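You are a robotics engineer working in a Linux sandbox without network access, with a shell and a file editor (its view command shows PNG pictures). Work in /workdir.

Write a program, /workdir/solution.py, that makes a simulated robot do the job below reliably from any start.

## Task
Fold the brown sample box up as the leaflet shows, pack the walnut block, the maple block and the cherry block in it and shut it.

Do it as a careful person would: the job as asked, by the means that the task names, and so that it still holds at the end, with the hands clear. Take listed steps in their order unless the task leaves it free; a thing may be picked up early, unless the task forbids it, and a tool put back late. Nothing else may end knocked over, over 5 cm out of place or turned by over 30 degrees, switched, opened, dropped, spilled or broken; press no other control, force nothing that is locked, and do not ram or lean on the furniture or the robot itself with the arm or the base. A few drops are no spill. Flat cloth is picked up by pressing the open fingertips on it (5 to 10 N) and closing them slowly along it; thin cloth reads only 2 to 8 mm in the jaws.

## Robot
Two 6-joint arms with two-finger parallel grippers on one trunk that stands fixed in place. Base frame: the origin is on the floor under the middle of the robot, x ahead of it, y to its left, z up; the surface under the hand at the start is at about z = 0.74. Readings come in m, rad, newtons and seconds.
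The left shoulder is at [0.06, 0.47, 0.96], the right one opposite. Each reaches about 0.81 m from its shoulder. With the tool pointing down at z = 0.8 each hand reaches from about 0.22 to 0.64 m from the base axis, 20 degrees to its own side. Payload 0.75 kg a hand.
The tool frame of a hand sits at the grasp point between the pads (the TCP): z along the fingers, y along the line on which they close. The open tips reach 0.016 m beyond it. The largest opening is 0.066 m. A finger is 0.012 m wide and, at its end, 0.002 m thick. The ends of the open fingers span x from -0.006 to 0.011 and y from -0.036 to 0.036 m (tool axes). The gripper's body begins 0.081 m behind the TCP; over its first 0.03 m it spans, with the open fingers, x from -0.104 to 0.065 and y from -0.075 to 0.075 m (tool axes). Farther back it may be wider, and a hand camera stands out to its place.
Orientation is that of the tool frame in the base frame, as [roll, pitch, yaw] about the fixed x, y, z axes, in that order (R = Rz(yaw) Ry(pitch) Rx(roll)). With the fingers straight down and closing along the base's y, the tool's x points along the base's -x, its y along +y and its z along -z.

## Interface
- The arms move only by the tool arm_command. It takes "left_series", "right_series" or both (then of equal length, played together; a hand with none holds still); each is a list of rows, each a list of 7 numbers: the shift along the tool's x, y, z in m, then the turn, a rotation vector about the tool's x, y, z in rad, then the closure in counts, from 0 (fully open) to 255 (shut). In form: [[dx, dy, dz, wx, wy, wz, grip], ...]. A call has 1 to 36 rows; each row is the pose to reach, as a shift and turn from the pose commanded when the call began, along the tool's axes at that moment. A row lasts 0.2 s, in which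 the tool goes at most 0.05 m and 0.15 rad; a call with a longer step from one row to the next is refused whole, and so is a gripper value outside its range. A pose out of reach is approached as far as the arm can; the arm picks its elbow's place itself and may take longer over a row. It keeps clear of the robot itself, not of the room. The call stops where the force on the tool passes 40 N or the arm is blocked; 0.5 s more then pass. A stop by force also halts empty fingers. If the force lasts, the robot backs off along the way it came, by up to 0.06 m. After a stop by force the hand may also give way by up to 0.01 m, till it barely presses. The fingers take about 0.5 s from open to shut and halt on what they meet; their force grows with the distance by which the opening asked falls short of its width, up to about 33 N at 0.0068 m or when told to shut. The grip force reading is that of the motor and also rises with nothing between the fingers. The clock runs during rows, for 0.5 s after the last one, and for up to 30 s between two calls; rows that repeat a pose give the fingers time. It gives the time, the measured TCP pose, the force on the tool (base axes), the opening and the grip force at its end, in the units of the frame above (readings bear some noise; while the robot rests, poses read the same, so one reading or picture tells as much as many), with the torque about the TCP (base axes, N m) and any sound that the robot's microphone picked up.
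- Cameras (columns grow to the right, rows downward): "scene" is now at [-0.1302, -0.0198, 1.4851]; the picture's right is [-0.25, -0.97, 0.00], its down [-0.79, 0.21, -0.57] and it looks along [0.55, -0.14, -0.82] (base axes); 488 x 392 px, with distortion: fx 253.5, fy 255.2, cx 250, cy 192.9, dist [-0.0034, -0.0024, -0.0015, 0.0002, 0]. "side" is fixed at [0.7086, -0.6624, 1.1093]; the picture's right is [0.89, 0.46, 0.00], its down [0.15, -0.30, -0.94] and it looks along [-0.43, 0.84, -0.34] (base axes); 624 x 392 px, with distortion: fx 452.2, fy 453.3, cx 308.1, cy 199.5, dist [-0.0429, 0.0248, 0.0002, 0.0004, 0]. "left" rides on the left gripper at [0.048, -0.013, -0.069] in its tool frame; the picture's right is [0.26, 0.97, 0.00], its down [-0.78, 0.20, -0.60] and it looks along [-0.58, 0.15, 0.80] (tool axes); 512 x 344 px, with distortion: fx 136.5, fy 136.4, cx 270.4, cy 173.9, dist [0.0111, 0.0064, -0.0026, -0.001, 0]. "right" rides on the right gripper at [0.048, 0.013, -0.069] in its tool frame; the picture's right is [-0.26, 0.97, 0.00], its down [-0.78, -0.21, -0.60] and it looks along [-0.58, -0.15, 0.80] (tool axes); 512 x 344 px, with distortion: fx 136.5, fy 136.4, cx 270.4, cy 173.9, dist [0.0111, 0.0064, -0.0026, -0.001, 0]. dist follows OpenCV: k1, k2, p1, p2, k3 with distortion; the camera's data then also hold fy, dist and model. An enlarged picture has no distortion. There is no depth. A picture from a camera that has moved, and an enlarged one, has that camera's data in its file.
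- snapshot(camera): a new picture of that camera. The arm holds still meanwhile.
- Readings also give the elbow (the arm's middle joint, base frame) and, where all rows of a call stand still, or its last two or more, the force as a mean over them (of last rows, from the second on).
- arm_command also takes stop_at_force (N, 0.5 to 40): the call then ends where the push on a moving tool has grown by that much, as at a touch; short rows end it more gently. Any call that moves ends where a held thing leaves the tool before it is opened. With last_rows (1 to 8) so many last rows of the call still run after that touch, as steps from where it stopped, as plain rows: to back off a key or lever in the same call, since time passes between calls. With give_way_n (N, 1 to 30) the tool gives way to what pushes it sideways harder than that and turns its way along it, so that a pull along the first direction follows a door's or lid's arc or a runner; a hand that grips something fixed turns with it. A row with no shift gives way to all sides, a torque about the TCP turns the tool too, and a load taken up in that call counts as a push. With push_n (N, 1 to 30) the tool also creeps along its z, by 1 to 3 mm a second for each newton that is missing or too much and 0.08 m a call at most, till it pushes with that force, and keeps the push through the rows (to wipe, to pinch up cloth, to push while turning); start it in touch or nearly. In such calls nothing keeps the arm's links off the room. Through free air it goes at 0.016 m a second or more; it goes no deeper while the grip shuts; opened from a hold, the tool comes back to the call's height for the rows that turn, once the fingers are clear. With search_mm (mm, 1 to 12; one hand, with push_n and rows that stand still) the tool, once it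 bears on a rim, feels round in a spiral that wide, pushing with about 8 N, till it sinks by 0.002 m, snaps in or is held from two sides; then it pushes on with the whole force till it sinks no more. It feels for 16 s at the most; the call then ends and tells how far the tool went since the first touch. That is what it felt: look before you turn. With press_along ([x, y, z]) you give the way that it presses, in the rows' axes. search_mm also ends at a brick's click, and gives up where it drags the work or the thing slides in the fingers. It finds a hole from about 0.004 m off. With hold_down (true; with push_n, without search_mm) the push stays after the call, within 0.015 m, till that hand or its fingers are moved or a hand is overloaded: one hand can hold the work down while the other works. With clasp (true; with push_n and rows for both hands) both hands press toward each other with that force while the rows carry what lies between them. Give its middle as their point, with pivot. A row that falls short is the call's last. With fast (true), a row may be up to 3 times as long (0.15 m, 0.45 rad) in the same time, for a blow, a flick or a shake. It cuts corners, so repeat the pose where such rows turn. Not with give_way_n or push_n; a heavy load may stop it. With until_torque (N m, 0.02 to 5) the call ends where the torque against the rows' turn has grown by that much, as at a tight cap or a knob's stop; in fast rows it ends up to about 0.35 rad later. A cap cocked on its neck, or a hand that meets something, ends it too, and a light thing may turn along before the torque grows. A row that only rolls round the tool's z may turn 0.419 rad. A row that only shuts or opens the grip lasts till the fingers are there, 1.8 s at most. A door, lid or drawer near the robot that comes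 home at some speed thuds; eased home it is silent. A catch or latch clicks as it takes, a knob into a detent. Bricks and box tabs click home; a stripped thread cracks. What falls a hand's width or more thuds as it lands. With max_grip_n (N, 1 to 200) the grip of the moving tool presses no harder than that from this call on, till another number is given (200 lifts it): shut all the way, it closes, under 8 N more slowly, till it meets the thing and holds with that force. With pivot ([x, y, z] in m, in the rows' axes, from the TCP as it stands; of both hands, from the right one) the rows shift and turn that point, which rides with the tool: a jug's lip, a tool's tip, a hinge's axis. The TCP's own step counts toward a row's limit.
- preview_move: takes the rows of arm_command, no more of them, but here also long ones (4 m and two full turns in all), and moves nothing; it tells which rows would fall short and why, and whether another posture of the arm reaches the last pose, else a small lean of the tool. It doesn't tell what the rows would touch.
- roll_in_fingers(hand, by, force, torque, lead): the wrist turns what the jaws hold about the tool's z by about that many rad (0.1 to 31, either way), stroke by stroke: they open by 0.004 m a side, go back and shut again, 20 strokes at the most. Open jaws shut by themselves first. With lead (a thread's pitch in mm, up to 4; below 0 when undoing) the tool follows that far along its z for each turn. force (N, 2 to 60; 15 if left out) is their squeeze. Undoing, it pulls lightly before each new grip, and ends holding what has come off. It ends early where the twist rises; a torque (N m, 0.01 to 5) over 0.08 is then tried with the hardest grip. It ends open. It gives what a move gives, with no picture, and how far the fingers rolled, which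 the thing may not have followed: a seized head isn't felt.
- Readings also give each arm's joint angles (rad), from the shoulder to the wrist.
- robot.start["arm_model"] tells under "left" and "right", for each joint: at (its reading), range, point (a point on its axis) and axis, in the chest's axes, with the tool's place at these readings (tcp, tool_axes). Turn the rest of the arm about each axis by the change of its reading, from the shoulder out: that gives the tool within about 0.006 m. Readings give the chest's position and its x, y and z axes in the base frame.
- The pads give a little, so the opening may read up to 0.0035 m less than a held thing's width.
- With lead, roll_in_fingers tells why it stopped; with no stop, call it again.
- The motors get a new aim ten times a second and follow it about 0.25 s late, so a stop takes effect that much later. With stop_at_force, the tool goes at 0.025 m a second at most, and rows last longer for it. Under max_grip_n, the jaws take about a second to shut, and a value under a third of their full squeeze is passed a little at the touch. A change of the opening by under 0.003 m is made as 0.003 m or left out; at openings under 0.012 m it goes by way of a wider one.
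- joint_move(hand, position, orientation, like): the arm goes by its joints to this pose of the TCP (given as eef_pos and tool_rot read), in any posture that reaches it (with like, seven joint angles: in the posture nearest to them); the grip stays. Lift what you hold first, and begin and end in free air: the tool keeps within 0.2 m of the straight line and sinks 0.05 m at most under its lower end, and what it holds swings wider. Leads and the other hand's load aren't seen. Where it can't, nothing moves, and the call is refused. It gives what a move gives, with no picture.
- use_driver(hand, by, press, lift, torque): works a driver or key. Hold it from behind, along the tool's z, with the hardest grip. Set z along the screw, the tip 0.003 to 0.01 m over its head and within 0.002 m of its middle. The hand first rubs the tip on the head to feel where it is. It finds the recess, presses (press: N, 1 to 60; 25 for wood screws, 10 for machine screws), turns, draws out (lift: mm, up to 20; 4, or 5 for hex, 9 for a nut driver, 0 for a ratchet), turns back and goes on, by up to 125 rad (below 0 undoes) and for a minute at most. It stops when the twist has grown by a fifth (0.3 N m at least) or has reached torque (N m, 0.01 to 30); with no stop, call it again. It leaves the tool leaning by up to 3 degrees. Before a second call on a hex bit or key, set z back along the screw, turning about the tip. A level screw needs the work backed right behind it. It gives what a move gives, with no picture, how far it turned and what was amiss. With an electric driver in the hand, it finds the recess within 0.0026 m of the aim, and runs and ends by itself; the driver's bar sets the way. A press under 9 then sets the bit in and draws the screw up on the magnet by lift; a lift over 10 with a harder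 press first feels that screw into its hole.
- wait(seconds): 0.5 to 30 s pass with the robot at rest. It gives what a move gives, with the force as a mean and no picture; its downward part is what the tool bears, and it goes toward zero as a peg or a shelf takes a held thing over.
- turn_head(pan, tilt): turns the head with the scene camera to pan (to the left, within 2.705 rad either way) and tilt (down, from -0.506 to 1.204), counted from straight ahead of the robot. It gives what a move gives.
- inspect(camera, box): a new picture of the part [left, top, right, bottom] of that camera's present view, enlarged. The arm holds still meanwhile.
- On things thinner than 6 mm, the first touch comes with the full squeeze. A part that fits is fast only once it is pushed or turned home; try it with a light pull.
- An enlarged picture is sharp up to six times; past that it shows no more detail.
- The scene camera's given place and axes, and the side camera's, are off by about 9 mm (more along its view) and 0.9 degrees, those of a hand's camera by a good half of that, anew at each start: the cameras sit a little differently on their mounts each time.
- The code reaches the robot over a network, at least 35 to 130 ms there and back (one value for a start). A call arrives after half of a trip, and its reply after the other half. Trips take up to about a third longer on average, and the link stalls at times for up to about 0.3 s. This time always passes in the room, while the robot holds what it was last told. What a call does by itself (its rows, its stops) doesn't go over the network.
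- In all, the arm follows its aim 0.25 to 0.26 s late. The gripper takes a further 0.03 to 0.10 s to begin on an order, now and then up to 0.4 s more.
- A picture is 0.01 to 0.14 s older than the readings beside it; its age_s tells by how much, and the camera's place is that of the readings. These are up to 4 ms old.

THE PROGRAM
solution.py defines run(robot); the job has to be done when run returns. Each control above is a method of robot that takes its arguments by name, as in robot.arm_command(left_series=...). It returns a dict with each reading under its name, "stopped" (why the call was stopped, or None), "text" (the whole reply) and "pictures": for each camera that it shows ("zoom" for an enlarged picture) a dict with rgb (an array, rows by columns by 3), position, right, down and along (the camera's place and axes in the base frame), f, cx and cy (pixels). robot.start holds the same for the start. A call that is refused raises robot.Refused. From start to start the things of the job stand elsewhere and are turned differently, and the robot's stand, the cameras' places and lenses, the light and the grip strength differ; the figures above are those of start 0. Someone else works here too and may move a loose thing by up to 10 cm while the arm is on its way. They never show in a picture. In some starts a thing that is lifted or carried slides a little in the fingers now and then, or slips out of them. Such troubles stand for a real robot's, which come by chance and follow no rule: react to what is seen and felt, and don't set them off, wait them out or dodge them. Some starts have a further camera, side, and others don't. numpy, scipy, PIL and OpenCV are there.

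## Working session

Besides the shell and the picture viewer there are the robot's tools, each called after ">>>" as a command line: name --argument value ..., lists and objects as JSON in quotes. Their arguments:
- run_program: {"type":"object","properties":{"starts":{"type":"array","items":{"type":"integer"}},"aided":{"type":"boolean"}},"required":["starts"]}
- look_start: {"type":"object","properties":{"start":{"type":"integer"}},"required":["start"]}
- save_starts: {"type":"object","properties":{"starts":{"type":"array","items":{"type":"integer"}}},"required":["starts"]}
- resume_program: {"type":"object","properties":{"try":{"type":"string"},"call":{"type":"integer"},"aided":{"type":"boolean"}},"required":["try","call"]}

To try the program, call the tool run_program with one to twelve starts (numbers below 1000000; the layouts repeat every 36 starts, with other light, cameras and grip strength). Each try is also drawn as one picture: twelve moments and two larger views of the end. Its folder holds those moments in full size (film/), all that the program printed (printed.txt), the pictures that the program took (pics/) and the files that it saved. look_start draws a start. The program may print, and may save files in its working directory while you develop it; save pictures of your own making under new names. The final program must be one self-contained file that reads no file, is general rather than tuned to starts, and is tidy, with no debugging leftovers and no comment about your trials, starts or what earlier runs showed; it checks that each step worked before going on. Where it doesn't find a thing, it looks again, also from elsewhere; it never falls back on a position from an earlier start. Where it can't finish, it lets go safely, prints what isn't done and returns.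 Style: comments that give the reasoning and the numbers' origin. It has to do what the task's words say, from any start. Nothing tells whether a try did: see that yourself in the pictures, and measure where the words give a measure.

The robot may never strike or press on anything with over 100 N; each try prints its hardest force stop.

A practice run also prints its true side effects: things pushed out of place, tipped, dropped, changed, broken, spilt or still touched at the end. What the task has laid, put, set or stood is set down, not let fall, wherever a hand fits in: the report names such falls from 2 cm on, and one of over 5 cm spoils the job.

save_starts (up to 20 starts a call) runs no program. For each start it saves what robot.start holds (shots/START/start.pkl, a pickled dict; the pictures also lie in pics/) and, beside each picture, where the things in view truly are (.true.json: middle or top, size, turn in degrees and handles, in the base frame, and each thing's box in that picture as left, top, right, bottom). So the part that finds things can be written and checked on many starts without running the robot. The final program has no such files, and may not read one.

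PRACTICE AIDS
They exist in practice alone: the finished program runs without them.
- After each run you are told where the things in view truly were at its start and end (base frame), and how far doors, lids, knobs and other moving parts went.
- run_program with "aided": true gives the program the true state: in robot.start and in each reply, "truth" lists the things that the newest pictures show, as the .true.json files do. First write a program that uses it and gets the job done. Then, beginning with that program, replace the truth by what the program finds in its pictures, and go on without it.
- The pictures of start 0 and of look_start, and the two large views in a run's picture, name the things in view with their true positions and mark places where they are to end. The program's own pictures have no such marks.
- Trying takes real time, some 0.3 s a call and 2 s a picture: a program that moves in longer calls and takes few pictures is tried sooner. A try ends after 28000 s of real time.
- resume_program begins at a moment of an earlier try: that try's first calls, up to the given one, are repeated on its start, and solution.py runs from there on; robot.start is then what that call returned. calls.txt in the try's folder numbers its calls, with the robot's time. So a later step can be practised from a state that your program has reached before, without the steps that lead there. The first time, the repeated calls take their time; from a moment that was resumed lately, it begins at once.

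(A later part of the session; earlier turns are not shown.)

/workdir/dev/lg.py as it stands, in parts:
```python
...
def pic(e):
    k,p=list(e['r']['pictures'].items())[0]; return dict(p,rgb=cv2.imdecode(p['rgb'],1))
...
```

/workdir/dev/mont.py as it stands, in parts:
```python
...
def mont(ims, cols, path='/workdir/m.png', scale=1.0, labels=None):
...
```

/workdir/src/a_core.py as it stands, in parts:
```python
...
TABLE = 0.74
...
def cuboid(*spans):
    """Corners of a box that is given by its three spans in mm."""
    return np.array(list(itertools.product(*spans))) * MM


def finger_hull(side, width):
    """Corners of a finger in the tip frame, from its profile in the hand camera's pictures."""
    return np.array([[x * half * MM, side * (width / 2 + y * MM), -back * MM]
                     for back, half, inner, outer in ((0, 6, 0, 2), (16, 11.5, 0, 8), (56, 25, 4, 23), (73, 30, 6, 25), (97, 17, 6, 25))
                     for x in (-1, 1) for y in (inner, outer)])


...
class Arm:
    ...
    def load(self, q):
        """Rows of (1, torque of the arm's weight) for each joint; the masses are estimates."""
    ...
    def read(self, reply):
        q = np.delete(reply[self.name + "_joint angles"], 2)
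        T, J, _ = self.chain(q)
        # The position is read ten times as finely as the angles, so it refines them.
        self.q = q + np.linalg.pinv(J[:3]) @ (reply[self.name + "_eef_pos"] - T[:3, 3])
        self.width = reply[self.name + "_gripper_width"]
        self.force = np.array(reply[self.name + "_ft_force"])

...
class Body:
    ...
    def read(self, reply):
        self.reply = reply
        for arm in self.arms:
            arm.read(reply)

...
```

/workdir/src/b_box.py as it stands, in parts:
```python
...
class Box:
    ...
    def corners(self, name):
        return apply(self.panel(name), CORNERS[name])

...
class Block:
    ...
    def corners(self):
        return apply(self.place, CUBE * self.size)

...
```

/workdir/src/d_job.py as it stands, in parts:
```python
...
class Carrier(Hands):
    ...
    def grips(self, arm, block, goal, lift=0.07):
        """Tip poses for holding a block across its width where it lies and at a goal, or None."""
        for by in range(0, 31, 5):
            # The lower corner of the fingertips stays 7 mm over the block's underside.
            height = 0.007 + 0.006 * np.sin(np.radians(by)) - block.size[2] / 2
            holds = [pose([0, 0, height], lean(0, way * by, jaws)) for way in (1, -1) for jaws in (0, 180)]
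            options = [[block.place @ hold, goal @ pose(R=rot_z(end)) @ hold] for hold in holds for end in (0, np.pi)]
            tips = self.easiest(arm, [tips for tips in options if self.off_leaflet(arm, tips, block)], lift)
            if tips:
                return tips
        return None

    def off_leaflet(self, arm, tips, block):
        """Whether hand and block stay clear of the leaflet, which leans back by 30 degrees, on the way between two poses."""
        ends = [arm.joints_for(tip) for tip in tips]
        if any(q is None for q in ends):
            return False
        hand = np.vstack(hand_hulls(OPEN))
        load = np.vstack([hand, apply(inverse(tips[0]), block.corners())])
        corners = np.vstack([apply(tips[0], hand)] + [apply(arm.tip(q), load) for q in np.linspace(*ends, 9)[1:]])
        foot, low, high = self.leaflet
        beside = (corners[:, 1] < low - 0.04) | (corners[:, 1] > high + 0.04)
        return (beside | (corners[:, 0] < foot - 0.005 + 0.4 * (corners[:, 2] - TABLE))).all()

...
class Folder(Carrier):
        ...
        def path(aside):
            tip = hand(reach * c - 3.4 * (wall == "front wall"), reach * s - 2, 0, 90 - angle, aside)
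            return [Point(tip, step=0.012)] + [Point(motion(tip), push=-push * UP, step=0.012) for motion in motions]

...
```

```bash
cd /workdir && cat src/z_dev.py; cat dev/vis.py dev/ev_box.py dev/lg.py dev/mk.sh dev/o.sh dev/sum.py dev/dry.py dev/fake.py dev/t_all.py dev/x1.py
```

```text
# ---------------------------------------------------------------- dev harness
import pickle, time, os, traceback, copy, sys
np.set_printoptions(precision=3, suppress=True, linewidth=170)
def truth_name(n):
    n=n.replace('brown sample box ','').replace('right','far').replace('left','near').replace('lid wing','wing').replace('lid flap','flap')
    return n
def short(n): return ''.join(w[0] for w in n.replace('wing','Wing').split()) if ' ' in n else n
class Rec:
    def __init__(s,robot):
        s._r=robot; s.start=robot.start; s.Refused=robot.Refused; s.log=[]; s.truth={}; s.n=0; s.base=0; s.tag=''; s.t0=time.time(); s.fresh=set(); s.said={}; s.why=None
        s._tr(robot.start)
    def _tr(s,r):
        t=r.get('truth')
        if t is None: return
        if isinstance(t,dict): t=t['things']
        s.fresh=set()
        for x in t:
            k=truth_name(x['name']); s.truth[k]=x; s.fresh.add(k)
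    def __getattr__(s,k):
        if k.startswith('_'): raise AttributeError(k)
        def f(**a):
            r=getattr(s._r,k)(**a); s.n+=1; s._tr(r)
            keep=dict(r)
            if 'pictures' in keep: keep['pictures']={c:dict(p,rgb=cv2.imencode('.png',p['rgb'])[1]) for c,p in (r['pictures'] or {}).items()}
            s.log.append(dict(call=k,args=a,r=keep,tag=s.tag,why=s.why,n=s.base+s.n,extra=s.extra() if keep.get('pictures') else None))
            ex=[l for l in r['text'].split('\n') if l and k in('arm_command','wait','joint_move') and not l.startswith(('left_','right_','time','chest','head','left joints','right joints','stops so far'))]
            if ex: print('  !',s.base+s.n,s.tag,[x[:160] for x in ex])
            return r
        return f
    def extra(s): return None
    def place(s):
        b=s.truth['brown sample box']; yaw=np.radians(b['yaw'])
        if all(k in s.fresh for k in('front wall','back wall')):
            d=np.subtract(s.truth['back wall']['pivot'],s.truth['front wall']['pivot']); y2=np.arctan2(-d[0],d[1])
            yaw+=np.clip(0.7*wrap(y2-yaw),-0.009,0.009)
        return on_table(b['centre'][0],b['centre'][1],yaw)
    def angles(s): return {k:s.truth[k]['now'] for k in PANELS if k in s.truth}
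    def block(s,n):
        b=s.truth[n+' block']; return on_table(b['centre'][0],b['centre'][1],np.radians(b['yaw']),b['centre'][2]-TABLE)
    def state(s):
        b=s.truth['brown sample box']
        return '%s y%g t%g '%(b['centre'][:2],b['yaw'],b.get('tilt',0))+' '.join('%s%s=%.0f'%(short(k),'' if k in s.fresh else '?',v) for k,v in s.angles().items() if abs(v)>0.6 and abs(v-s.said.get(k,0))>1.5 and not s.said.update({k:v}))
class Aided(Job):
    verbose=True
    def hand_view(s,arm):
        v=View(s.robot.snapshot(camera=arm.name)['pictures'][arm.name])
        v.cam=inverse(arm.chain(arm.q)[0]@TIP)@v.told
        v.pose=arm.tip()@v.cam@arm.mount
        for k in (1,-1): v.hide(apply(arm.tip(),finger_hull(k,arm.width)),9)
        return v
    def zoom(s,P,half=0.2,camera='scene'):
        if camera not in s.cams:
            s.cams[camera]=View(s.robot.snapshot(camera=camera)['pictures'][camera])
        v=s.cams[camera]; u=v.pixels(np.array(P,float)); a=v.height/v.width; h=max(half*v.f[0]/np.linalg.norm(P-v.pose[:3,3]),v.width/12+.5)
        u=np.clip(u,[h,h*a],[v.width-1-h,v.height-1-h*a])
        return s.robot.inspect(camera=camera,box=[int(u[0]-h),int(u[1]-h*a),int(u[0]+h),int(u[1]+h*a)])
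    def begin(s):
        r=s.robot; s.cams={}; s.G=np.eye(4)
        r.turn_head(pan=0.0,tilt=1.0)
        for arm in s.arms: s.body.fix_aim(arm,rest(arm))
        s.zoom([0.42,0.05,TABLE],0.5); s.zoom([0.32,0.1,TABLE],0.3)
        B=B0=r.place(); shots=[]; blank=np.array([B0[0,3],B0[1,3],yaw_of(B0)])
        for arm in s.arms:
            m=-arm.sign
            for x,y,z,az,tilt,jaws in CALIBRATION:
                s.body.move({arm:[Point(pose([x,m*y,z],lean(m*az,tilt,m*jaws)),step=0.035,by_joints=True)]},learn=True)
                v=s.hand_view(arm); X,info,n,share=search_blank(v,inverse(v.pose)@B)
                if n>40 and share>0.7:
                    shots.append((arm,arm.q.copy(),v.cam,X,info)); B,chi=calibrate(s.arms,shots,blank)
            s.retire(arm)
        s.zoom([0.32,0.1,TABLE],0.3)
        print('cal',len(shots),'chi max',chi.max().round(1),'moved',(r.place()-B0)[:2,3])
        s.G=B@inverse(r.place()); print('G',untwist(s.G)*1000)
        v=s.cams['scene']; s.leaflet=find_leaflet(v); s.table_edge=find_table_edge(v); print('leaflet',np.round(s.leaflet,3),'edge %.3f'%s.table_edge)
        s.look()
    traced=()
    def look(s,*loose):
        s.robot.why=('look',loose,sys._getframe(1).f_code.co_name)
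        s.zoom(s.box.at(0,65) if s.box else [0.32,0.1,TABLE],0.29)
        s.box=Box(s.G@s.robot.place(),s.robot.angles())
        st=s.robot.state()
        if s.verbose and (loose or '=' in st or s.robot.why[2]=='settle'): print('    look',s.robot.base+s.robot.n,*loose,st)
        s.robot.why=None
    def tblock(s,n):
        T=s.G@s.robot.block(n); return Block(T,ON_EDGE if 0.0165<T[2,3]-TABLE<0.023 else LYING)
    def find_blocks(s):
        s.robot.why=('blocks',); s.zoom([0.48,0.0,TABLE],0.6); s.robot.why=None
        s.blocks={n:s.tblock(n) for n in BLOCKS}; s.box=Box(s.G@s.robot.place(),s.robot.angles())
        print('    blocks',s.robot.base+s.robot.n,[(n[0],*b.place[:3,3].round(3).tolist(),round(np.degrees(yaw_of(b.place)))) for n,b in s.blocks.items()])
    def block_shift(s,name,arm):
        s.robot.why=('hover',name,arm.name); s.hand_view(arm); s.robot.why=None
        d=apart(s.tblock(name).place,s.blocks[name].place)
        if d[0]>0.012 or d[1]>0.2: raise Setback('block moved %s'%(d,))
        return np.eye(4)
    def check_grip(s,name,arm):
        s.robot.why=('held',name,arm.name); s.hand_view(arm); s.robot.why=None
        T=s.tblock(name).place; print('      held',name[0],arm.name[0],'w%.1f'%(arm.width*1e3),((T[:3,3]-arm.tip()[:3,3])*1e3).round(0),s.robot.truth[name+' block'].get('tilt',''))
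        Job.check_grip(s,name,arm)
    def move(s,paths,**o):
        Job.move(s,paths,**o); f=sys._getframe(1)
        if f.f_code.co_name in s.traced: s.note('%s:%d'%(f.f_code.co_name,f.f_lineno-f.f_code.co_firstlineno),list(paths)[0])
    def note(s,what,arm,info=(),half=0.16):
        s.zoom(s.box.at(0,65),0.29)
        print('  ',what,s.robot.base+s.robot.n,((apply(inverse(s.box.place),arm.tip()[:3,3]))*1e3).round(1),((arm.tip()-arm.tip(arm.planned))[:3,3]*1e3).round(1),'w%.1f g%.1f'%(arm.width*1e3,s.body.reply[arm.name+'_gripper_force']),arm.force,s.robot.state())
    def mark(s,name):
        n=s.robot.base+s.robot.n
        s.marks[name]=copy.deepcopy(dict(n=n,arms=[a.__dict__ for a in s.arms],truth=s.robot.truth,job=plain({k:v for k,v in s.__dict__.items() if k not in('robot','body','left','right','arms','marks')})))
        print('MARK',name,n,'t %.0f'%s.body.reply['time'])
def plain(x):
    if isinstance(x,(Box,View,Block)): return ('obj',type(x).__name__,x.__dict__)
    if isinstance(x,dict): return {k:plain(v) for k,v in x.items()}
    return x
def unplain(x):
    if isinstance(x,tuple) and len(x)==3 and isinstance(x[0],str) and x[0]=='obj':
        o=object.__new__(globals()[x[1]]); o.__dict__.update(x[2]); return o
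    if isinstance(x,dict): return {k:unplain(v) for k,v in x.items()}
    return x
def play(robot,steps,source=None,cls=None,quiet=False):
    """source: (glob of runs, mark): the run whose mark matches the present readings is taken."""
    import glob
    real=sys.stdout
    if quiet: sys.stdout=open('out.txt','w')
    robot=Rec(robot); job=(cls or Aided)(robot); job.marks={}
    if source:
        best=[]
        for f in glob.glob('/workdir/runs/%s/marks.pkl'%source[0]):
            m=pickle.load(open(f,'rb')).get(source[1])
            if m: best.append((sum(np.abs(a.q-c['q']).sum() for a,c in zip(job.arms,m['arms'])),f,m))
        d,f,m=min(best,key=lambda b:b[0]); print('resumed',f,source[1],round(d,4))
        for a,c in zip(job.arms,m['arms']): a.__dict__.update(c)
        job.body.read(robot.start); job.__dict__.update(unplain(m['job'])); robot.base=m['n']
        for k,v in m['truth'].items(): robot.truth.setdefault(k,v)
    robot.extra=lambda:dict(q=[a.q.copy() for a in job.arms],width=[a.width for a in job.arms],cal=[(a.offsets,a.shift,a.mount) for a in job.arms],G=getattr(job,'G',None),truth=copy.deepcopy(robot.truth),fresh=set(robot.fresh),box=job.box and (job.box.place.copy(),dict(job.box.angles)),blocks={n:(b.place.copy(),b.size) for n,b in job.blocks.items()})
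    try:
        for step in steps:
            name=step if isinstance(step,str) else step.__name__
            robot.tag=name; print('==',name)
            getattr(job,step)() if isinstance(step,str) else step(job)
            job.mark(name)
    except Exception: traceback.print_exc(file=__import__('sys').stdout)
    job.mark('end')
    pickle.dump(job.marks,open('marks.pkl','wb')); pickle.dump(robot.log,open('log.pkl','wb'))
    sys.stdout.flush(); sys.stdout=real
    print('real s',round(time.time()-robot.t0),'calls',robot.n)
ALL=['begin','clear_table','far_side','near_side','ears','front_up','front_roll','wings','flap','back_wall','pack','shut']
import sys,glob,time
sys.path.insert(0,'/workdir/dev')
from lg import *
DECK=cuboid((-300,175),(-700,700),(780,835))
def head_fix(log):
    e=[e for e in log if e['tag']=='begin' and e['call']=='inspect' and e['why']][0]
    B=true_box(e).place; v=View(pic(e)); v.hide(DECK,4)
    X,info,n,share=search_blank(v,inverse(v.pose)@B)
    root=np.linalg.cholesky(np.linalg.inv(0.4*np.linalg.inv(info+np.eye(6))+np.diag([0.0004**2]*3+[0.0004**2]*3))).T
    sp=np.array([.007,.007,.012,.012,.012,.012])
    f=least_squares(lambda x:np.r_[x,root@untwist(X@inverse(B)@v.told@twist(x*sp))],np.zeros(6),method='lm')
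    return twist(f.x*sp),n,share,f.x*sp
def view_of(e,fix,arms,blocks=True):
    v=View(pic(e)); v.pose=v.told@fix; v.hide(DECK,3)
    for a,q,w in zip(arms,e['extra']['q'],e['extra']['width']):
        a.q,a.width=q,w
        for h in a.hulls(): v.hide(h,5)
    for n in BLOCKS if blocks else (): v.hide(true_block(e,n).corners(),4)
    return v
def true_block(e,n):
    b=e['extra']['truth'][n+' block']; return Block(e['extra']['G']@on_table(*b['centre'][:2],np.radians(b['yaw']),b['centre'][2]-TABLE))
def loose_of(e):
    l=e['why'][1]
    if not l or e['why'][2]!='until': return ()
    n=l[0]
    if 'side' in n: return (n,n.replace('side','front ear'),n.replace('side','back ear'))
    return {'inner wall':('front wall','wall top','inner wall'),'back wall':('back wall','lid'),'lid':('back wall','lid','flap')}.get(n,(n,))
def show(m,x):
    v=m.view; P=paint(v,m.shapes(x)); im=np.clip(v.rgb*(200/np.percentile(v.rgb,95)),0,255)*(0.5+0.5*v.free[...,None])
    im=cv2.resize(im.astype(np.uint8),None,fx=2,fy=2,interpolation=cv2.INTER_CUBIC); P2=cv2.resize(P,None,fx=2,fy=2)
    im[cv2.Canny(np.uint8(P2[...,0]>0.5)*255,50,100)>0]=(0,255,0); im[cv2.Canny(np.uint8(P2[...,1]>0.5)*255,50,100)>0]=(0,255,255)
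    s=np.dstack([m.seen[...,0]*m.weight[...,0]*0.6,m.seen[...,1]*m.weight[...,1],P[...,1]*0.7])
    return im[::-1,::-1],cv2.resize(np.uint8(255*s),None,fx=2,fy=2)[::-1,::-1]
import sys,os
os.environ['OMP_NUM_THREADS']='1'; os.environ['OPENBLAS_NUM_THREADS']='1'
sys.path.insert(0,'/workdir/dev')
from vis import *
cv2.setNumThreads(1)
from multiprocessing import Pool
def one(run):
    log,marks,arms=load(run); fix=head_fix(log)[0]; R=[]; prev=None
    for e in log:
        if e['why'] and e['why'][0]=='look' and e['call']=='inspect' and e['extra']['box']:
            loose=loose_of(e)
            if sys.argv[2]=='loose' and not loose: continue
            tb=true_box(e); b=Box(*e['extra']['box'])
            if tb.place[2,3]>0.76 or e['extra']['truth']['brown sample box'].get('tilt',0)>3: continue
            t=time.time(); v=overhead(view_of(e,fix,arms),b.at(40,65),(0.22,0.28),0.0015); m=match_box(v); x=fit_box(m,b,loose)
            R.append((run,e['n'],e['tag'],e['why'][2],loose,x,tb.numbers(),m.cost(x),m.cost(tb.numbers()),time.time()-t))
    return R
if __name__=='__main__':
    runs=[os.path.basename(r) for r in sorted(glob.glob('/workdir/runs/'+sys.argv[1]+'*'))]
    with Pool(2) as p: R=sum(p.map(one,runs,1),[])
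    pickle.dump(R,open('/tmp/R.pkl','wb'))
    import collections; G=collections.defaultdict(list)
    for r in R: G[(r[2],r[4][0] if r[4] else '')].append(r)
    for k,rs in G.items():
        d=np.array([r[5]-r[6] for r in rs]); d[:,:2]*=1e3; d[:,2]=np.degrees(d[:,2])
        s='%-11s %-4s n%3d xyyaw %s sd %s max %s'%(k[0],short(k[1]),len(rs),d[:,:3].mean(0).round(1),d[:,:3].std(0).round(1),np.abs(d[:,:3]).max(0).round(1))
        for n in rs[0][4]: a=d[:,3+CREASES.index(n)]; s+=' %s %.0f..%.0f'%(short(n),a.min(),a.max())
        print(' '.join(s.split()),'cost %.0f/%.0f t%.1f'%(np.median([r[7] for r in rs]),max(r[7] for r in rs),np.mean([r[9] for r in rs])))
import sys,pickle
sys.path.insert(0,'/workdir/dev')
from lib2 import *
from mont import mont
def load(run):
    log=pickle.load(open(f'/workdir/runs/{run}/log.pkl','rb')); marks=pickle.load(open(f'/workdir/runs/{run}/marks.pkl','rb'))
    arms=[Arm('left'),Arm('right')]
    for a,c in zip(arms,marks['end']['arms']): a.__dict__.update(c)
    return log,marks,arms
def true_box(e):
    r=object.__new__(Rec); r.truth=e['extra']['truth']; r.fresh=e['extra']['fresh']; return Box(e['extra']['G']@r.place(),r.angles())
def pic(e):
    k,p=list(e['r']['pictures'].items())[0]; return dict(p,rgb=cv2.imdecode(p['rgb'],1))
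def pics(run,ns,cols=3,scale=1.0):
    log=load(run)[0]; es=[e for e in log if e['n'] in ns and e['r'].get('pictures')]
    mont([pic(e)['rgb'] for e in es],cols,labels=[e['n'] for e in es],scale=scale)
if __name__=='__main__':
    if sys.argv[1]=='p':
        ns=[int(x) for x in sys.argv[3:]] if '-' not in sys.argv[3] else range(int(sys.argv[3].split('-')[0]),int(sys.argv[3].split('-')[1])+1)
        pics(sys.argv[2],ns,int(os.environ.get('C',3)),float(os.environ.get('S',1)))
    else:
        run,k,name,lo,hi=sys.argv[1:6]; log,marks,arms=load(run); arm=arms['lr'.index(k)]; box=None
        for e in log:
            if e['extra'] and e['extra']['G'] is not None: box=true_box(e)
            if int(lo)<=e['n']<=int(hi) and e['call']=='arm_command' and arm.name+'_series' in e['args']:
                arm.read(e['r']); T=inverse(box.crease(name))@arm.tip(); f=np.sign(T[0,1])
                t=[(T[:3,3]+s*f*T[:3,1]*arm.width/2)[[0,2]]*1e3 for s in(-1,1)]
                print(e['n'],len(e['args'][arm.name+'_series']),'in',t[0].round(1),'out',t[1].round(1),'w %.1f'%(arm.width*1e3),'cmd %.1f'%(66*(1-e['args'][arm.name+'_series'][-1][6]/255)),'g',e['r'][arm.name+'_gripper_force'],'F',arm.force,'M',e['r'][arm.name+'_torque'])
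#!/bin/bash
# usage: mk.sh experiment.py
cd /workdir; cat src/a_core.py src/b_box.py src/c_vision.py src/d_job.py src/z_dev.py > dev/lib2.py; cat dev/lib2.py $1 > solution.py; python3 -c "import ast;ast.parse(open('/workdir/solution.py').read())"
#!/bin/bash
# usage: o.sh RUN from-mark [width]
sed -n "/== $2/,\$p" /workdir/runs/$1/out.txt | grep -v "^  File\|~~\|\^\^\|^    [a-zA-Z_.]*[( ].*(\|^Traceback" | sed 's/ [a-z]*?\?=-\?1\b//g' | cut -c1-${3:-170}
import sys,glob,os
sys.path.insert(0,'/workdir/dev')
from lg import *
for run in sorted(glob.glob('/workdir/runs/'+sys.argv[1]+'*')):
    run=os.path.basename(run); log,marks,arms=load(run); out=[]
    for e in log:
        if e['why'] and e['why'][0]=='look' and e['why'][1] and e['extra'] and e['r'].get('pictures') and 'zoom' in e['r']['pictures']:
            t=e['extra']['truth']; n=e['why'][1][0]; out.append('%s%.0f'%(short(n),t[n]['now']))
        if e['r'].get('stopped'): out.append('STOP%d'%e['n'])
    print(run,' '.join(out))
# kinematic dry run with a rough collision model (no simulation)
exec(open('/workdir/dev/fake.py').read())
def grid(x,y,z,st=8):
    a=[np.linspace(l,h,int((h-l)/st)+2) for l,h in (x,y,z)]
    P=np.array(list(itertools.product(*a))); keep=sum((P[:,i]==a[i][0])|(P[:,i]==a[i][-1]) for i in range(3))>0
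    return P[keep]*MM
def hand_points(arm,q,w):
    F=[]
    for side in (1,-1):
        c=finger_hull(side,w).reshape(5,4,3)
        for a,b in zip(c[:-1],c[1:]):
            for s in np.linspace(0,1,5): F.append(a+s*(b-a))
    F=np.vstack(F); y=13*arm.sign
    B=np.vstack([grid((-18,18),(-80,80),(-125,-97)),grid((30,66),(y-16,y+16),(-105,-72)),grid((-106,-60),(-22,22),(-165,-115)),grid((-40,40),(-40,40),(-215,-125),12)])
    T=arm.tip(q); _,_,(sh,el,wr)=arm.chain(q)
    A=np.vstack([a+s*(b-a) for a,b in ((sh,el),(el,wr)) for s in np.linspace(0,1,15)])
    return apply(T,F),apply(T,B),A
def watch(job,verbose=True):
    body=job.body; job.tag=''
    def move(paths,**o):
        R={arm:Body.rows(arm,pts) for arm,pts in paths.items()}; n=max(map(len,R.values())); worst=[9,9,9,9,9]
        for i in range(n):
            for arm,rows in R.items():
                q,w,p=rows[min(i,len(rows)-1)]; arm.planned=arm.q=q; arm.opening=w; arm.width=max(w,0.002); arm.push=p
            H=[hand_points(a,a.q,a.opening) for a in job.arms]; P=[np.vstack(h[:2]) for h in H]
            d=min(gap(*P),gap(H[0][2],P[1])-0.04,gap(H[1][2],P[0])-0.04)
            allp=np.vstack(P); deck=np.hypot(np.maximum(allp[:,0]-0.17,0),np.maximum(allp[:,2]-0.833,0)).min()
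            worst=np.minimum(worst,[d,min(h[1][:,2].min() for h in H)-TABLE,deck,min(a.q[4] for a in job.arms),min(a.q[2] for a in job.arms)])
        job.nrows+=n; job.ncalls+=1
        if verbose and (worst[0]<0.025 or worst[1]<0.03 or worst[2]<0.015 or worst[3]<0.4): print('   ',job.ncalls,'hands %.0f body-table %.0f deck %.0f q4 %.2f q2 %.2f'%(*(np.array(worst[:3])*1e3),*worst[3:]))
        return None
    body.move=move; job.ncalls=0; job.note=lambda *a,**k:None; job.slow=False
# kinematic dry run: checks only that the code runs and the poses are reachable
import sys,pickle,json,glob
exec(open('/workdir/solution.py').read())
class Fake:
    Refused=Exception
    def __init__(s,n):
        s.start=pickle.load(open(f'/workdir/shots/{n}/start.pkl','rb'))
    def wait(s,**k): pass
NEXT={'far side':(10,86),'near side':(11,85),'front wall':(7,38),'inner wall':(90,),'near wing':(11,90),'far wing':(11,90),'flap':(8,68),'back wall':(16,43),'lid':(90,)}
class Dry(Job):
    def look(s,*loose):
        for n in loose if sys._getframe(1).f_code.co_name=='until' else ():
            a=s.box.angles; was=s.was.get(n,0); a[n]=s.was[n]=next((x for x in NEXT.get(n,(84,)) if x>was+1),was)
            if n=='inner wall': a['front wall']=a['wall top']=90
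    def find_blocks(s): pass
    def block_shift(s,name,arm): return np.eye(4)
    def check_grip(s,name,arm): pass
    def pull(s,name):
        print('  pull',name); Job.pull(s,name); b=s.blocks[name]; arm=min(s.arms,key=lambda a:np.linalg.norm(a.shoulder-b.place[:3,3]))
        b.place=moved(b.place,0.05*unit((arm.shoulder-b.place[:3,3])*[1,1,0]))
    def put(s,name,arm,tip):
        print('  put',name,arm.name,tip[:3,3].round(3),'lean %.0f'%np.degrees(np.arccos(-tip[2,2]))); Job.put(s,name,arm,tip)
LEAF=[(.58,-.2,.22),(.6,-.26,.16),(.58,-.24,.18),(.62,-.21,.21),(.63,-.23,.19),(.66,-.23,.19),(.59,0,.42),(.6,-.04,.38),(.61,-.16,.26),(.58,-.04,.38),(.6,-.2,.22),(.65,-.19,.23)]
def dry(n,fn):
    f=Fake(n); job=Dry(f); body=job.body; job.was={}
    T={}
    for g in glob.glob(f'/workdir/shots/{n}/pics/*.true.json'):
        for t in json.load(open(g))['things']: T[t['name']]=t
    b=T['brown sample box']; job.box=Box(on_table(*b['centre'][:2],np.radians(b['yaw'])))
    job.blocks={k:Block(on_table(*T[k+' block']['centre'][:2],np.radians(T[k+' block']['yaw']),0.009)) for k in BLOCKS}
    job.leaflet=LEAF[n]; job.table_edge=find_table_edge(View(f.start['pictures']['scene']))
    job.nrows=0
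    for a in job.arms: a.planned=a.q=a.joints_for(rest(a))
    fn(job)
exec(open('/workdir/dev/dry.py').read())
def g(job):
    watch(job)
    for st in steps: print(st); getattr(job,st)()
    print(job.nrows,job.ncalls)
steps=ALL[1:] if len(sys.argv)<3 else sys.argv[2].split(',')
for n in sys.argv[1].split(','):
    print('== start',n); dry(int(n),g)
def run(robot):
    play(robot,ALL,quiet=True)
```

```bash
cd /workdir && dev/mk.sh dev/x1.py && time python3 dev/t_all.py 0,1,2,3,4,5,6,7,8,9,10,11 clear_table,far_side,pack 2>&1 | tail -120 | cut -c1-150
```

```text
  put walnut left [0.38  0.    0.751] lean 5
  put walnut right [ 0.4   -0.35   0.747] lean 0
  put maple left [0.38  0.    0.753] lean 25
  put maple right [ 0.4   -0.43   0.747] lean 0
  pull cherry
  put cherry right [ 0.53  -0.34   0.749] lean 20
far_side
    47 hands 120 body-table 57 deck 21 q4 0.33 q2 1.45
    48 hands 118 body-table 57 deck 21 q4 0.33 q2 1.45
    67 hands 24 body-table 52 deck 125 q4 0.65 q2 1.03
    68 hands 24 body-table 52 deck 125 q4 0.65 q2 1.16
pack
  put walnut right [ 0.433 -0.106  0.75 ] lean 0
  put maple right [ 0.347 -0.106  0.75 ] lean 0
  put cherry right [ 0.39  -0.106  0.75 ] lean 0
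970 99
== start 6
clear_table
  put cherry right [ 0.4   -0.35   0.749] lean 15
  put walnut left [0.38 0.   0.75] lean 0
  put walnut right [ 0.4   -0.43   0.747] lean 0
  put maple left [ 0.48 -0.03  0.75] lean 30
  put maple right [ 0.53  -0.34   0.748] lean 10
far_side
    62 hands 24 body-table 52 deck 125 q4 0.65 q2 1.03
    63 hands 24 body-table 52 deck 125 q4 0.65 q2 1.16
pack
  put walnut right [ 0.433 -0.106  0.75 ] lean 0
  put maple right [ 0.347 -0.106  0.75 ] lean 0
  put cherry right [ 0.39  -0.106  0.75 ] lean 0
932 94
== start 7
clear_table
  put cherry right [ 0.27 -0.35  0.75] lean 30
  put walnut left [0.38 0.   0.75] lean 0
  put walnut right [ 0.4   -0.35   0.747] lean 0
  put maple left [0.38 0.   0.75] lean 0
  put maple right [ 0.53  -0.34   0.747] lean 0
far_side
    42 hands 121 body-table 57 deck 46 q4 0.37 q2 1.18
    43 hands 121 body-table 57 deck 46 q4 0.37 q2 1.19
    62 hands 24 body-table 52 deck 125 q4 0.65 q2 1.03
    63 hands 24 body-table 52 deck 125 q4 0.65 q2 1.16
pack
  put walnut right [ 0.433 -0.106  0.75 ] lean 0
  put maple right [ 0.347 -0.106  0.75 ] lean 0
  put cherry right [ 0.39  -0.106  0.75 ] lean 0
906 94
== start 8
clear_table
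  put cherry right [ 0.4   -0.35   0.749] lean 15
  put walnut left [0.38 0.   0.75] lean 0
  put walnut right [ 0.4   -0.43   0.747] lean 0
  pull maple
  put maple left [0.46  0.    0.749] lean 15
  put maple right [ 0.53  -0.34   0.749] lean 15
far_side
    47 hands 128 body-table 57 deck 18 q4 0.37 q2 1.89
    48 hands 125 body-table 57 deck 18 q4 0.37 q2 1.43
    67 hands 24 body-table 52 deck 125 q4 0.65 q2 1.03
    68 hands 24 body-table 52 deck 125 q4 0.65 q2 1.16
pack
  put walnut right [ 0.433 -0.106  0.75 ] lean 0
  put maple right [ 0.347 -0.106  0.75 ] lean 0
  put cherry right [ 0.39  -0.106  0.75 ] lean 0
965 99
== start 9
clear_table
  put cherry right [ 0.4  -0.35  0.75] lean 25
  put walnut left [ 0.38 -0.06  0.75] lean 25
  put walnut right [ 0.53  -0.34   0.747] lean 0
  put maple left [ 0.38 -0.06  0.75] lean 25
  put maple right [ 0.66  -0.3    0.749] lean 15
far_side
    42 hands 103 body-table 42 deck 11 q4 0.33 q2 0.82
    43 hands 103 body-table 42 deck 11 q4 0.33 q2 0.82
    62 hands 24 body-table 52 deck 125 q4 0.65 q2 1.03
    63 hands 24 body-table 52 deck 125 q4 0.65 q2 1.16
pack
  put walnut right [ 0.433 -0.106  0.75 ] lean 0
  put maple right [ 0.347 -0.106  0.752] lean 15
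  put cherry right [ 0.39  -0.106  0.75 ] lean 0
935 94
== start 10
clear_table
  put cherry right [ 0.4   -0.35   0.747] lean 0
  put walnut left [0.38 0.   0.75] lean 0
  put walnut right [ 0.4   -0.43   0.747] lean 0
  pull maple
    33 hands 357 body-table 64 deck 0 q4 0.40 q2 0.76
  put maple right [ 0.27 -0.35  0.75] lean 30
    34 hands 630 body-table 56 deck 0 q4 0.42 q2 2.01
    35 hands 638 body-table 56 deck 0 q4 0.48 q2 2.01
    36 hands 626 body-table 57 deck 0 q4 0.40 q2 2.01
    37 hands 588 body-table 95 deck 2 q4 0.43 q2 2.01
far_side
    39 hands 81 body-table 57 deck 17 q4 0.32 q2 1.10
    40 hands 81 body-table 57 deck 17 q4 0.32 q2 1.10
    59 hands 24 body-table 52 deck 125 q4 0.65 q2 1.03
    60 hands 24 body-table 52 deck 125 q4 0.65 q2 1.16
pack
  put walnut right [ 0.433 -0.106  0.75 ] lean 0
  put maple right [ 0.347 -0.106  0.75 ] lean 0
  put cherry right [ 0.39  -0.106  0.75 ] lean 0
905 91
== start 11
clear_table
  put cherry right [ 0.4   -0.35   0.747] lean 0
  put walnut left [0.38 0.   0.75] lean 0
  put walnut right [ 0.4   -0.43   0.747] lean 0
  put maple left [0.5  0.   0.75] lean 30
  put maple right [ 0.53 -0.34  0.75] lean 25
far_side
    62 hands 24 body-table 52 deck 125 q4 0.65 q2 1.03
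    63 hands 24 body-table 52 deck 125 q4 0.65 q2 1.16
pack
  put walnut right [ 0.433 -0.106  0.75 ] lean 0
  put maple right [ 0.347 -0.106  0.75 ] lean 0
  put cherry right [ 0.39  -0.106  0.75 ] lean 0
879 94
real	1m16.141s
user	1m14.812s
sys	0m0.115s
```

View /workdir/start0/pics/000_scene.png

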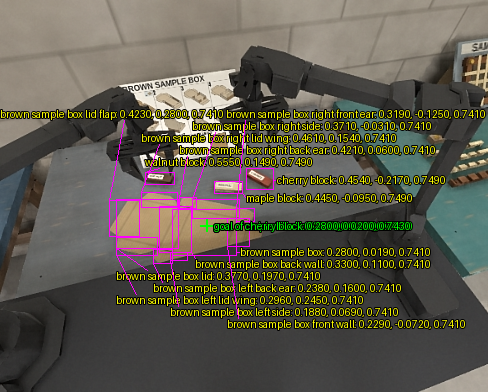

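```bash
cd /workdir && python3 - <<'E'
import re
p='src/d_job.py'; s=open(p).read()
s=s.replace('''    def off_leaflet(self, arm, tips, block):
        """Whether hand and block stay clear of the leaflet, which leans back by 30 degrees, on the way between two poses."""''','''    def clear_way(self, arm, tips, block):
        """Whether hand and block stay off the deck, and off the leaflet, which leans back by 30 degrees, between two poses."""''')
s=s.replace("self.off_leaflet(arm, tips, block)","self.clear_way(arm, tips, block)")
s=s.replace('''        return (beside | (corners[:, 0] < foot - 0.005 + 0.4 * (corners[:, 2] - TABLE))).all()''','''        on_deck = (corners[:, [0, 2]] < DECK.max(0)[[0, 2]] + 0.02).all(1)
        return not on_deck.any() and (beside | (corners[:, 0] < foot - 0.005 + 0.4 * (corners[:, 2] - TABLE))).all()''')
open(p,'w').write(s)
p='src/a_core.py'; s=open(p).read()
s=s.replace('''def finger_hull(side''','''# The deck that carries the arms juts out over the table.
DECK = cuboid((-300, 175), (-700, 700), (780, 835))


def finger_hull(side''')
open(p,'w').write(s)
p='dev/vis.py'; s=open(p).read()
s=s.replace("DECK=cuboid((-300,175),(-700,700),(780,835))\n","")
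open(p,'w').write(s)
E
dev/mk.sh dev/x1.py && (python3 dev/t_all.py 0,1,2,3,4,5 clear_table > /tmp/a.txt 2>&1 & python3 dev/t_all.py 6,7,8,9,10,11 clear_table > /tmp/b.txt 2>&1; wait; cat /tmp/a.txt /tmp/b.txt | grep -v "^clear_table" | cut -c1-100)
```

```text
== start 0
  put cherry right [ 0.4   -0.35   0.747] lean 0
  put maple right [ 0.4   -0.43   0.747] lean 0
  pull walnut
  put walnut left [ 0.46 -0.03  0.75] lean 25
  put walnut right [ 0.53  -0.34   0.748] lean 5
343 37
== start 1
  put cherry right [ 0.4   -0.35   0.747] lean 0
  put maple right [ 0.4   -0.43   0.749] lean 15
  put walnut left [0.5  0.   0.75] lean 25
  put walnut right [ 0.27 -0.35  0.75] lean 25
289 32
== start 2
  put walnut left [0.38 0.   0.75] lean 0
  put walnut right [ 0.4   -0.35   0.747] lean 0
  put cherry left [ 0.44 -0.06  0.75] lean 30
  put cherry right [ 0.4   -0.43   0.747] lean 0
  pull maple
  put maple left [0.46  0.    0.749] lean 15
  put maple right [ 0.53  -0.34   0.749] lean 15
494 53
== start 3
  put cherry right [ 0.4   -0.35   0.747] lean 0
  put walnut left [0.38 0.   0.75] lean 0
  put walnut right [ 0.4   -0.43   0.747] lean 0
  put maple left [0.48  0.    0.749] lean 20
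  put maple right [ 0.53  -0.34   0.749] lean 20
387 40
== start 4
  put cherry right [ 0.4   -0.35   0.747] lean 0
  put walnut left [0.38 0.   0.75] lean 0
  put walnut right [ 0.4   -0.43   0.747] lean 0
  put maple left [ 0.44 -0.06  0.75] lean 25
  put maple right [ 0.53  -0.34   0.747] lean 0
378 40
== start 5
  put walnut left [0.38  0.    0.751] lean 5
  put walnut right [ 0.4   -0.35   0.747] lean 0
  put maple left [0.38  0.    0.753] lean 25
  put maple right [ 0.4   -0.43   0.747] lean 0
  pull cherry
  put cherry right [ 0.53  -0.34   0.749] lean 20
415 45
== start 6
  put cherry right [ 0.4   -0.35   0.749] lean 15
  put walnut left [0.38 0.   0.75] lean 0
  put walnut right [ 0.4   -0.43   0.747] lean 0
  put maple left [ 0.48 -0.03  0.75] lean 30
  put maple right [ 0.53  -0.34   0.748] lean 10
382 40
== start 7
  put cherry right [ 0.27 -0.35  0.75] lean 30
  put walnut left [0.38 0.   0.75] lean 0
  put walnut right [ 0.4   -0.35   0.747] lean 0
  put maple left [0.38 0.   0.75] lean 0
  put maple right [ 0.53  -0.34   0.747] lean 0
348 40
== start 8
  put cherry right [ 0.4   -0.35   0.749] lean 15
  put walnut left [0.38 0.   0.75] lean 0
  put walnut right [ 0.4   -0.43   0.747] lean 0
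  pull maple
  put maple left [0.46  0.    0.749] lean 15
  put maple right [ 0.53  -0.34   0.749] lean 15
412 45
== start 9
  put cherry right [ 0.4  -0.35  0.75] lean 25
  put walnut left [ 0.38 -0.06  0.75] lean 25
  put walnut right [ 0.53  -0.34   0.747] lean 0
  put maple left [ 0.38 -0.06  0.75] lean 25
  put maple right [ 0.66  -0.3    0.749] lean 15
356 40
== start 10
  put cherry right [ 0.4   -0.35   0.747] lean 0
  put walnut left [0.38 0.   0.75] lean 0
  put walnut right [ 0.4   -0.43   0.747] lean 0
  pull maple
  put maple right [ 0.27 -0.35  0.75] lean 30
314 37
== start 11
  put cherry right [ 0.4   -0.35   0.747] lean 0
  put walnut left [0.38 0.   0.75] lean 0
  put walnut right [ 0.4   -0.43   0.747] lean 0
  put maple left [0.5  0.   0.75] lean 30
  put maple right [ 0.53 -0.34  0.75] lean 25
324 40
```

```bash
cd /workdir && cat dev/mont.py && python3 - <<'E'
import sys; sys.path.insert(0,'dev')
from vis import *
ims=[]
for run in ['044_start2','044_start3','044_start6','044_start7','044_start8','044_start10']:
    log,marks,arms=load(run)
    es=[e for e in log if e['why'] and e['why'][0]=='blocks' and e['call']=='inspect']
    ims.append(pic(es[0])['rgb']); print(run,pic(es[0])['rgb'].shape,pic(es[0])['f'],es[0]['args'])
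mont(ims,2,scale=1.0)
E
```

```text
import numpy as np, cv2
def mont(ims, cols, path='/workdir/m.png', scale=1.0, labels=None):
    ims=[cv2.resize(i,None,fx=scale,fy=scale,interpolation=cv2.INTER_CUBIC if scale>1 else cv2.INTER_AREA) if scale!=1 else i for i in ims]
    h=max(i.shape[0] for i in ims); w=max(i.shape[1] for i in ims)
    rows=(len(ims)+cols-1)//cols
    M=np.zeros((rows*h,cols*w,3),np.uint8)
    for k,i in enumerate(ims):
        y,x=(k//cols)*h,(k%cols)*w
        M[y:y+i.shape[0],x:x+i.shape[1]]=i[...,:3]
        if labels is not None: cv2.putText(M,str(labels[k]),(x+3,y+14),0,0.45,(255,255,0),1,cv2.LINE_AA)
    cv2.imwrite(path,M[...,::-1])
044_start2 (392, 488, 3) 389.3 {'camera': 'scene', 'box': [127, 71, 372, 268]}
044_start3 (392, 488, 3) 389.7 {'camera': 'scene', 'box': [88, 32, 410, 291]}
044_start6 (392, 488, 3) 389.3 {'camera': 'scene', 'box': [94, 38, 406, 288]}
044_start7 (392, 488, 3) 388.6 {'camera': 'scene', 'box': [112, 56, 387, 277]}
044_start8 (392, 488, 3) 389.8 {'camera': 'scene', 'box': [95, 38, 404, 287]}
044_start10 (392, 488, 3) 388.0 {'camera': 'scene', 'box': [119, 63, 380, 272]}
```

View /workdir/m.png

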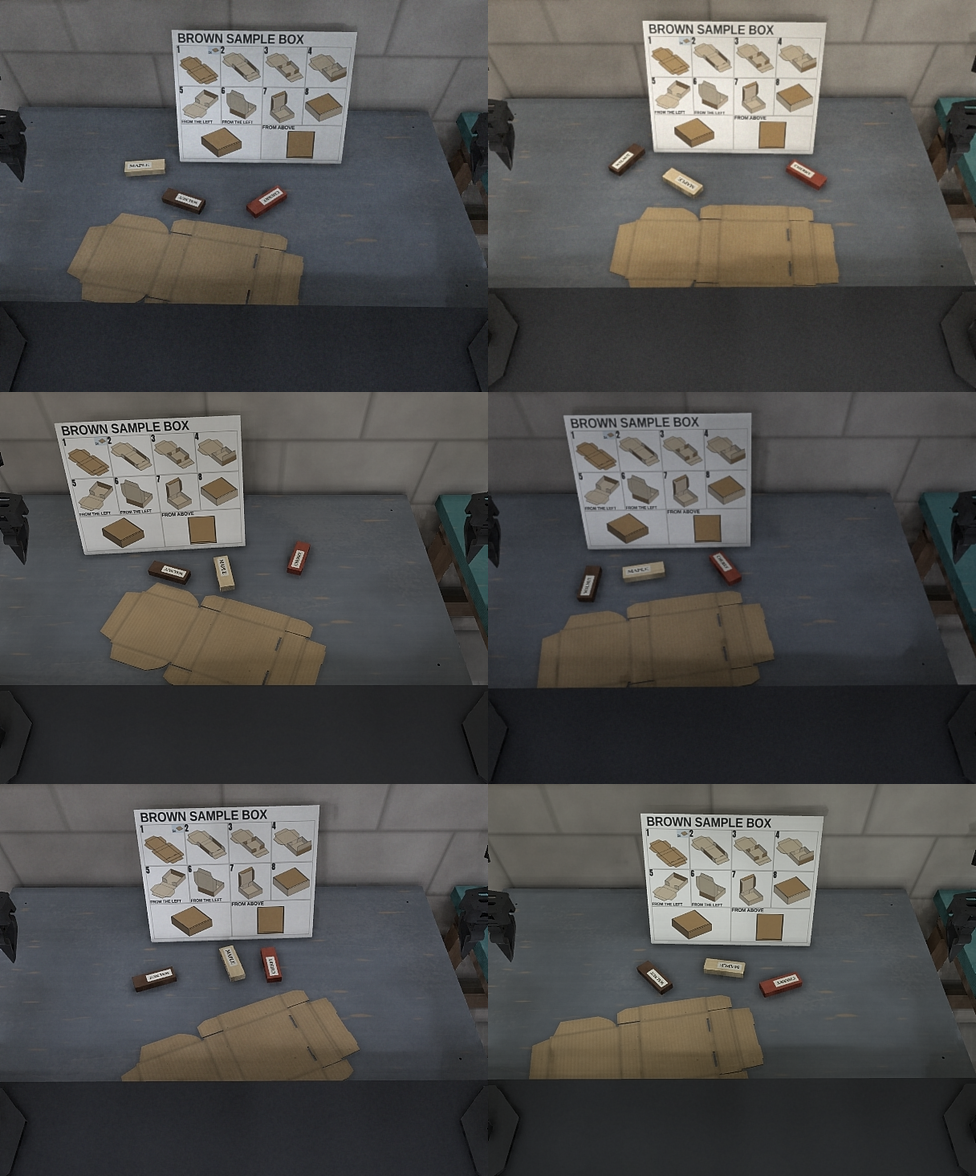

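```bash
cd /workdir && python3 - <<'E'
import sys; sys.path.insert(0,'dev')
from vis import *
ims=[]
for run in ['044_start2','044_start7','044_start8']:
    log,marks,arms=load(run)
    es=[e for e in log if e['why'] and e['why'][0]=='look' and e['tag']=='pack' and e['call']=='inspect']
    ims+= [pic(es[-2])['rgb'],pic(es[-1])['rgb']]
    es=[e for e in log if e['why'] and e['why'][0]=='blocks' and e['tag']=='clear_table' and e['call']=='inspect']
    ims.append(pic(es[len(es)//2])['rgb'])
mont(ims,3,scale=1.0)
E
```

```text
(no output)
```

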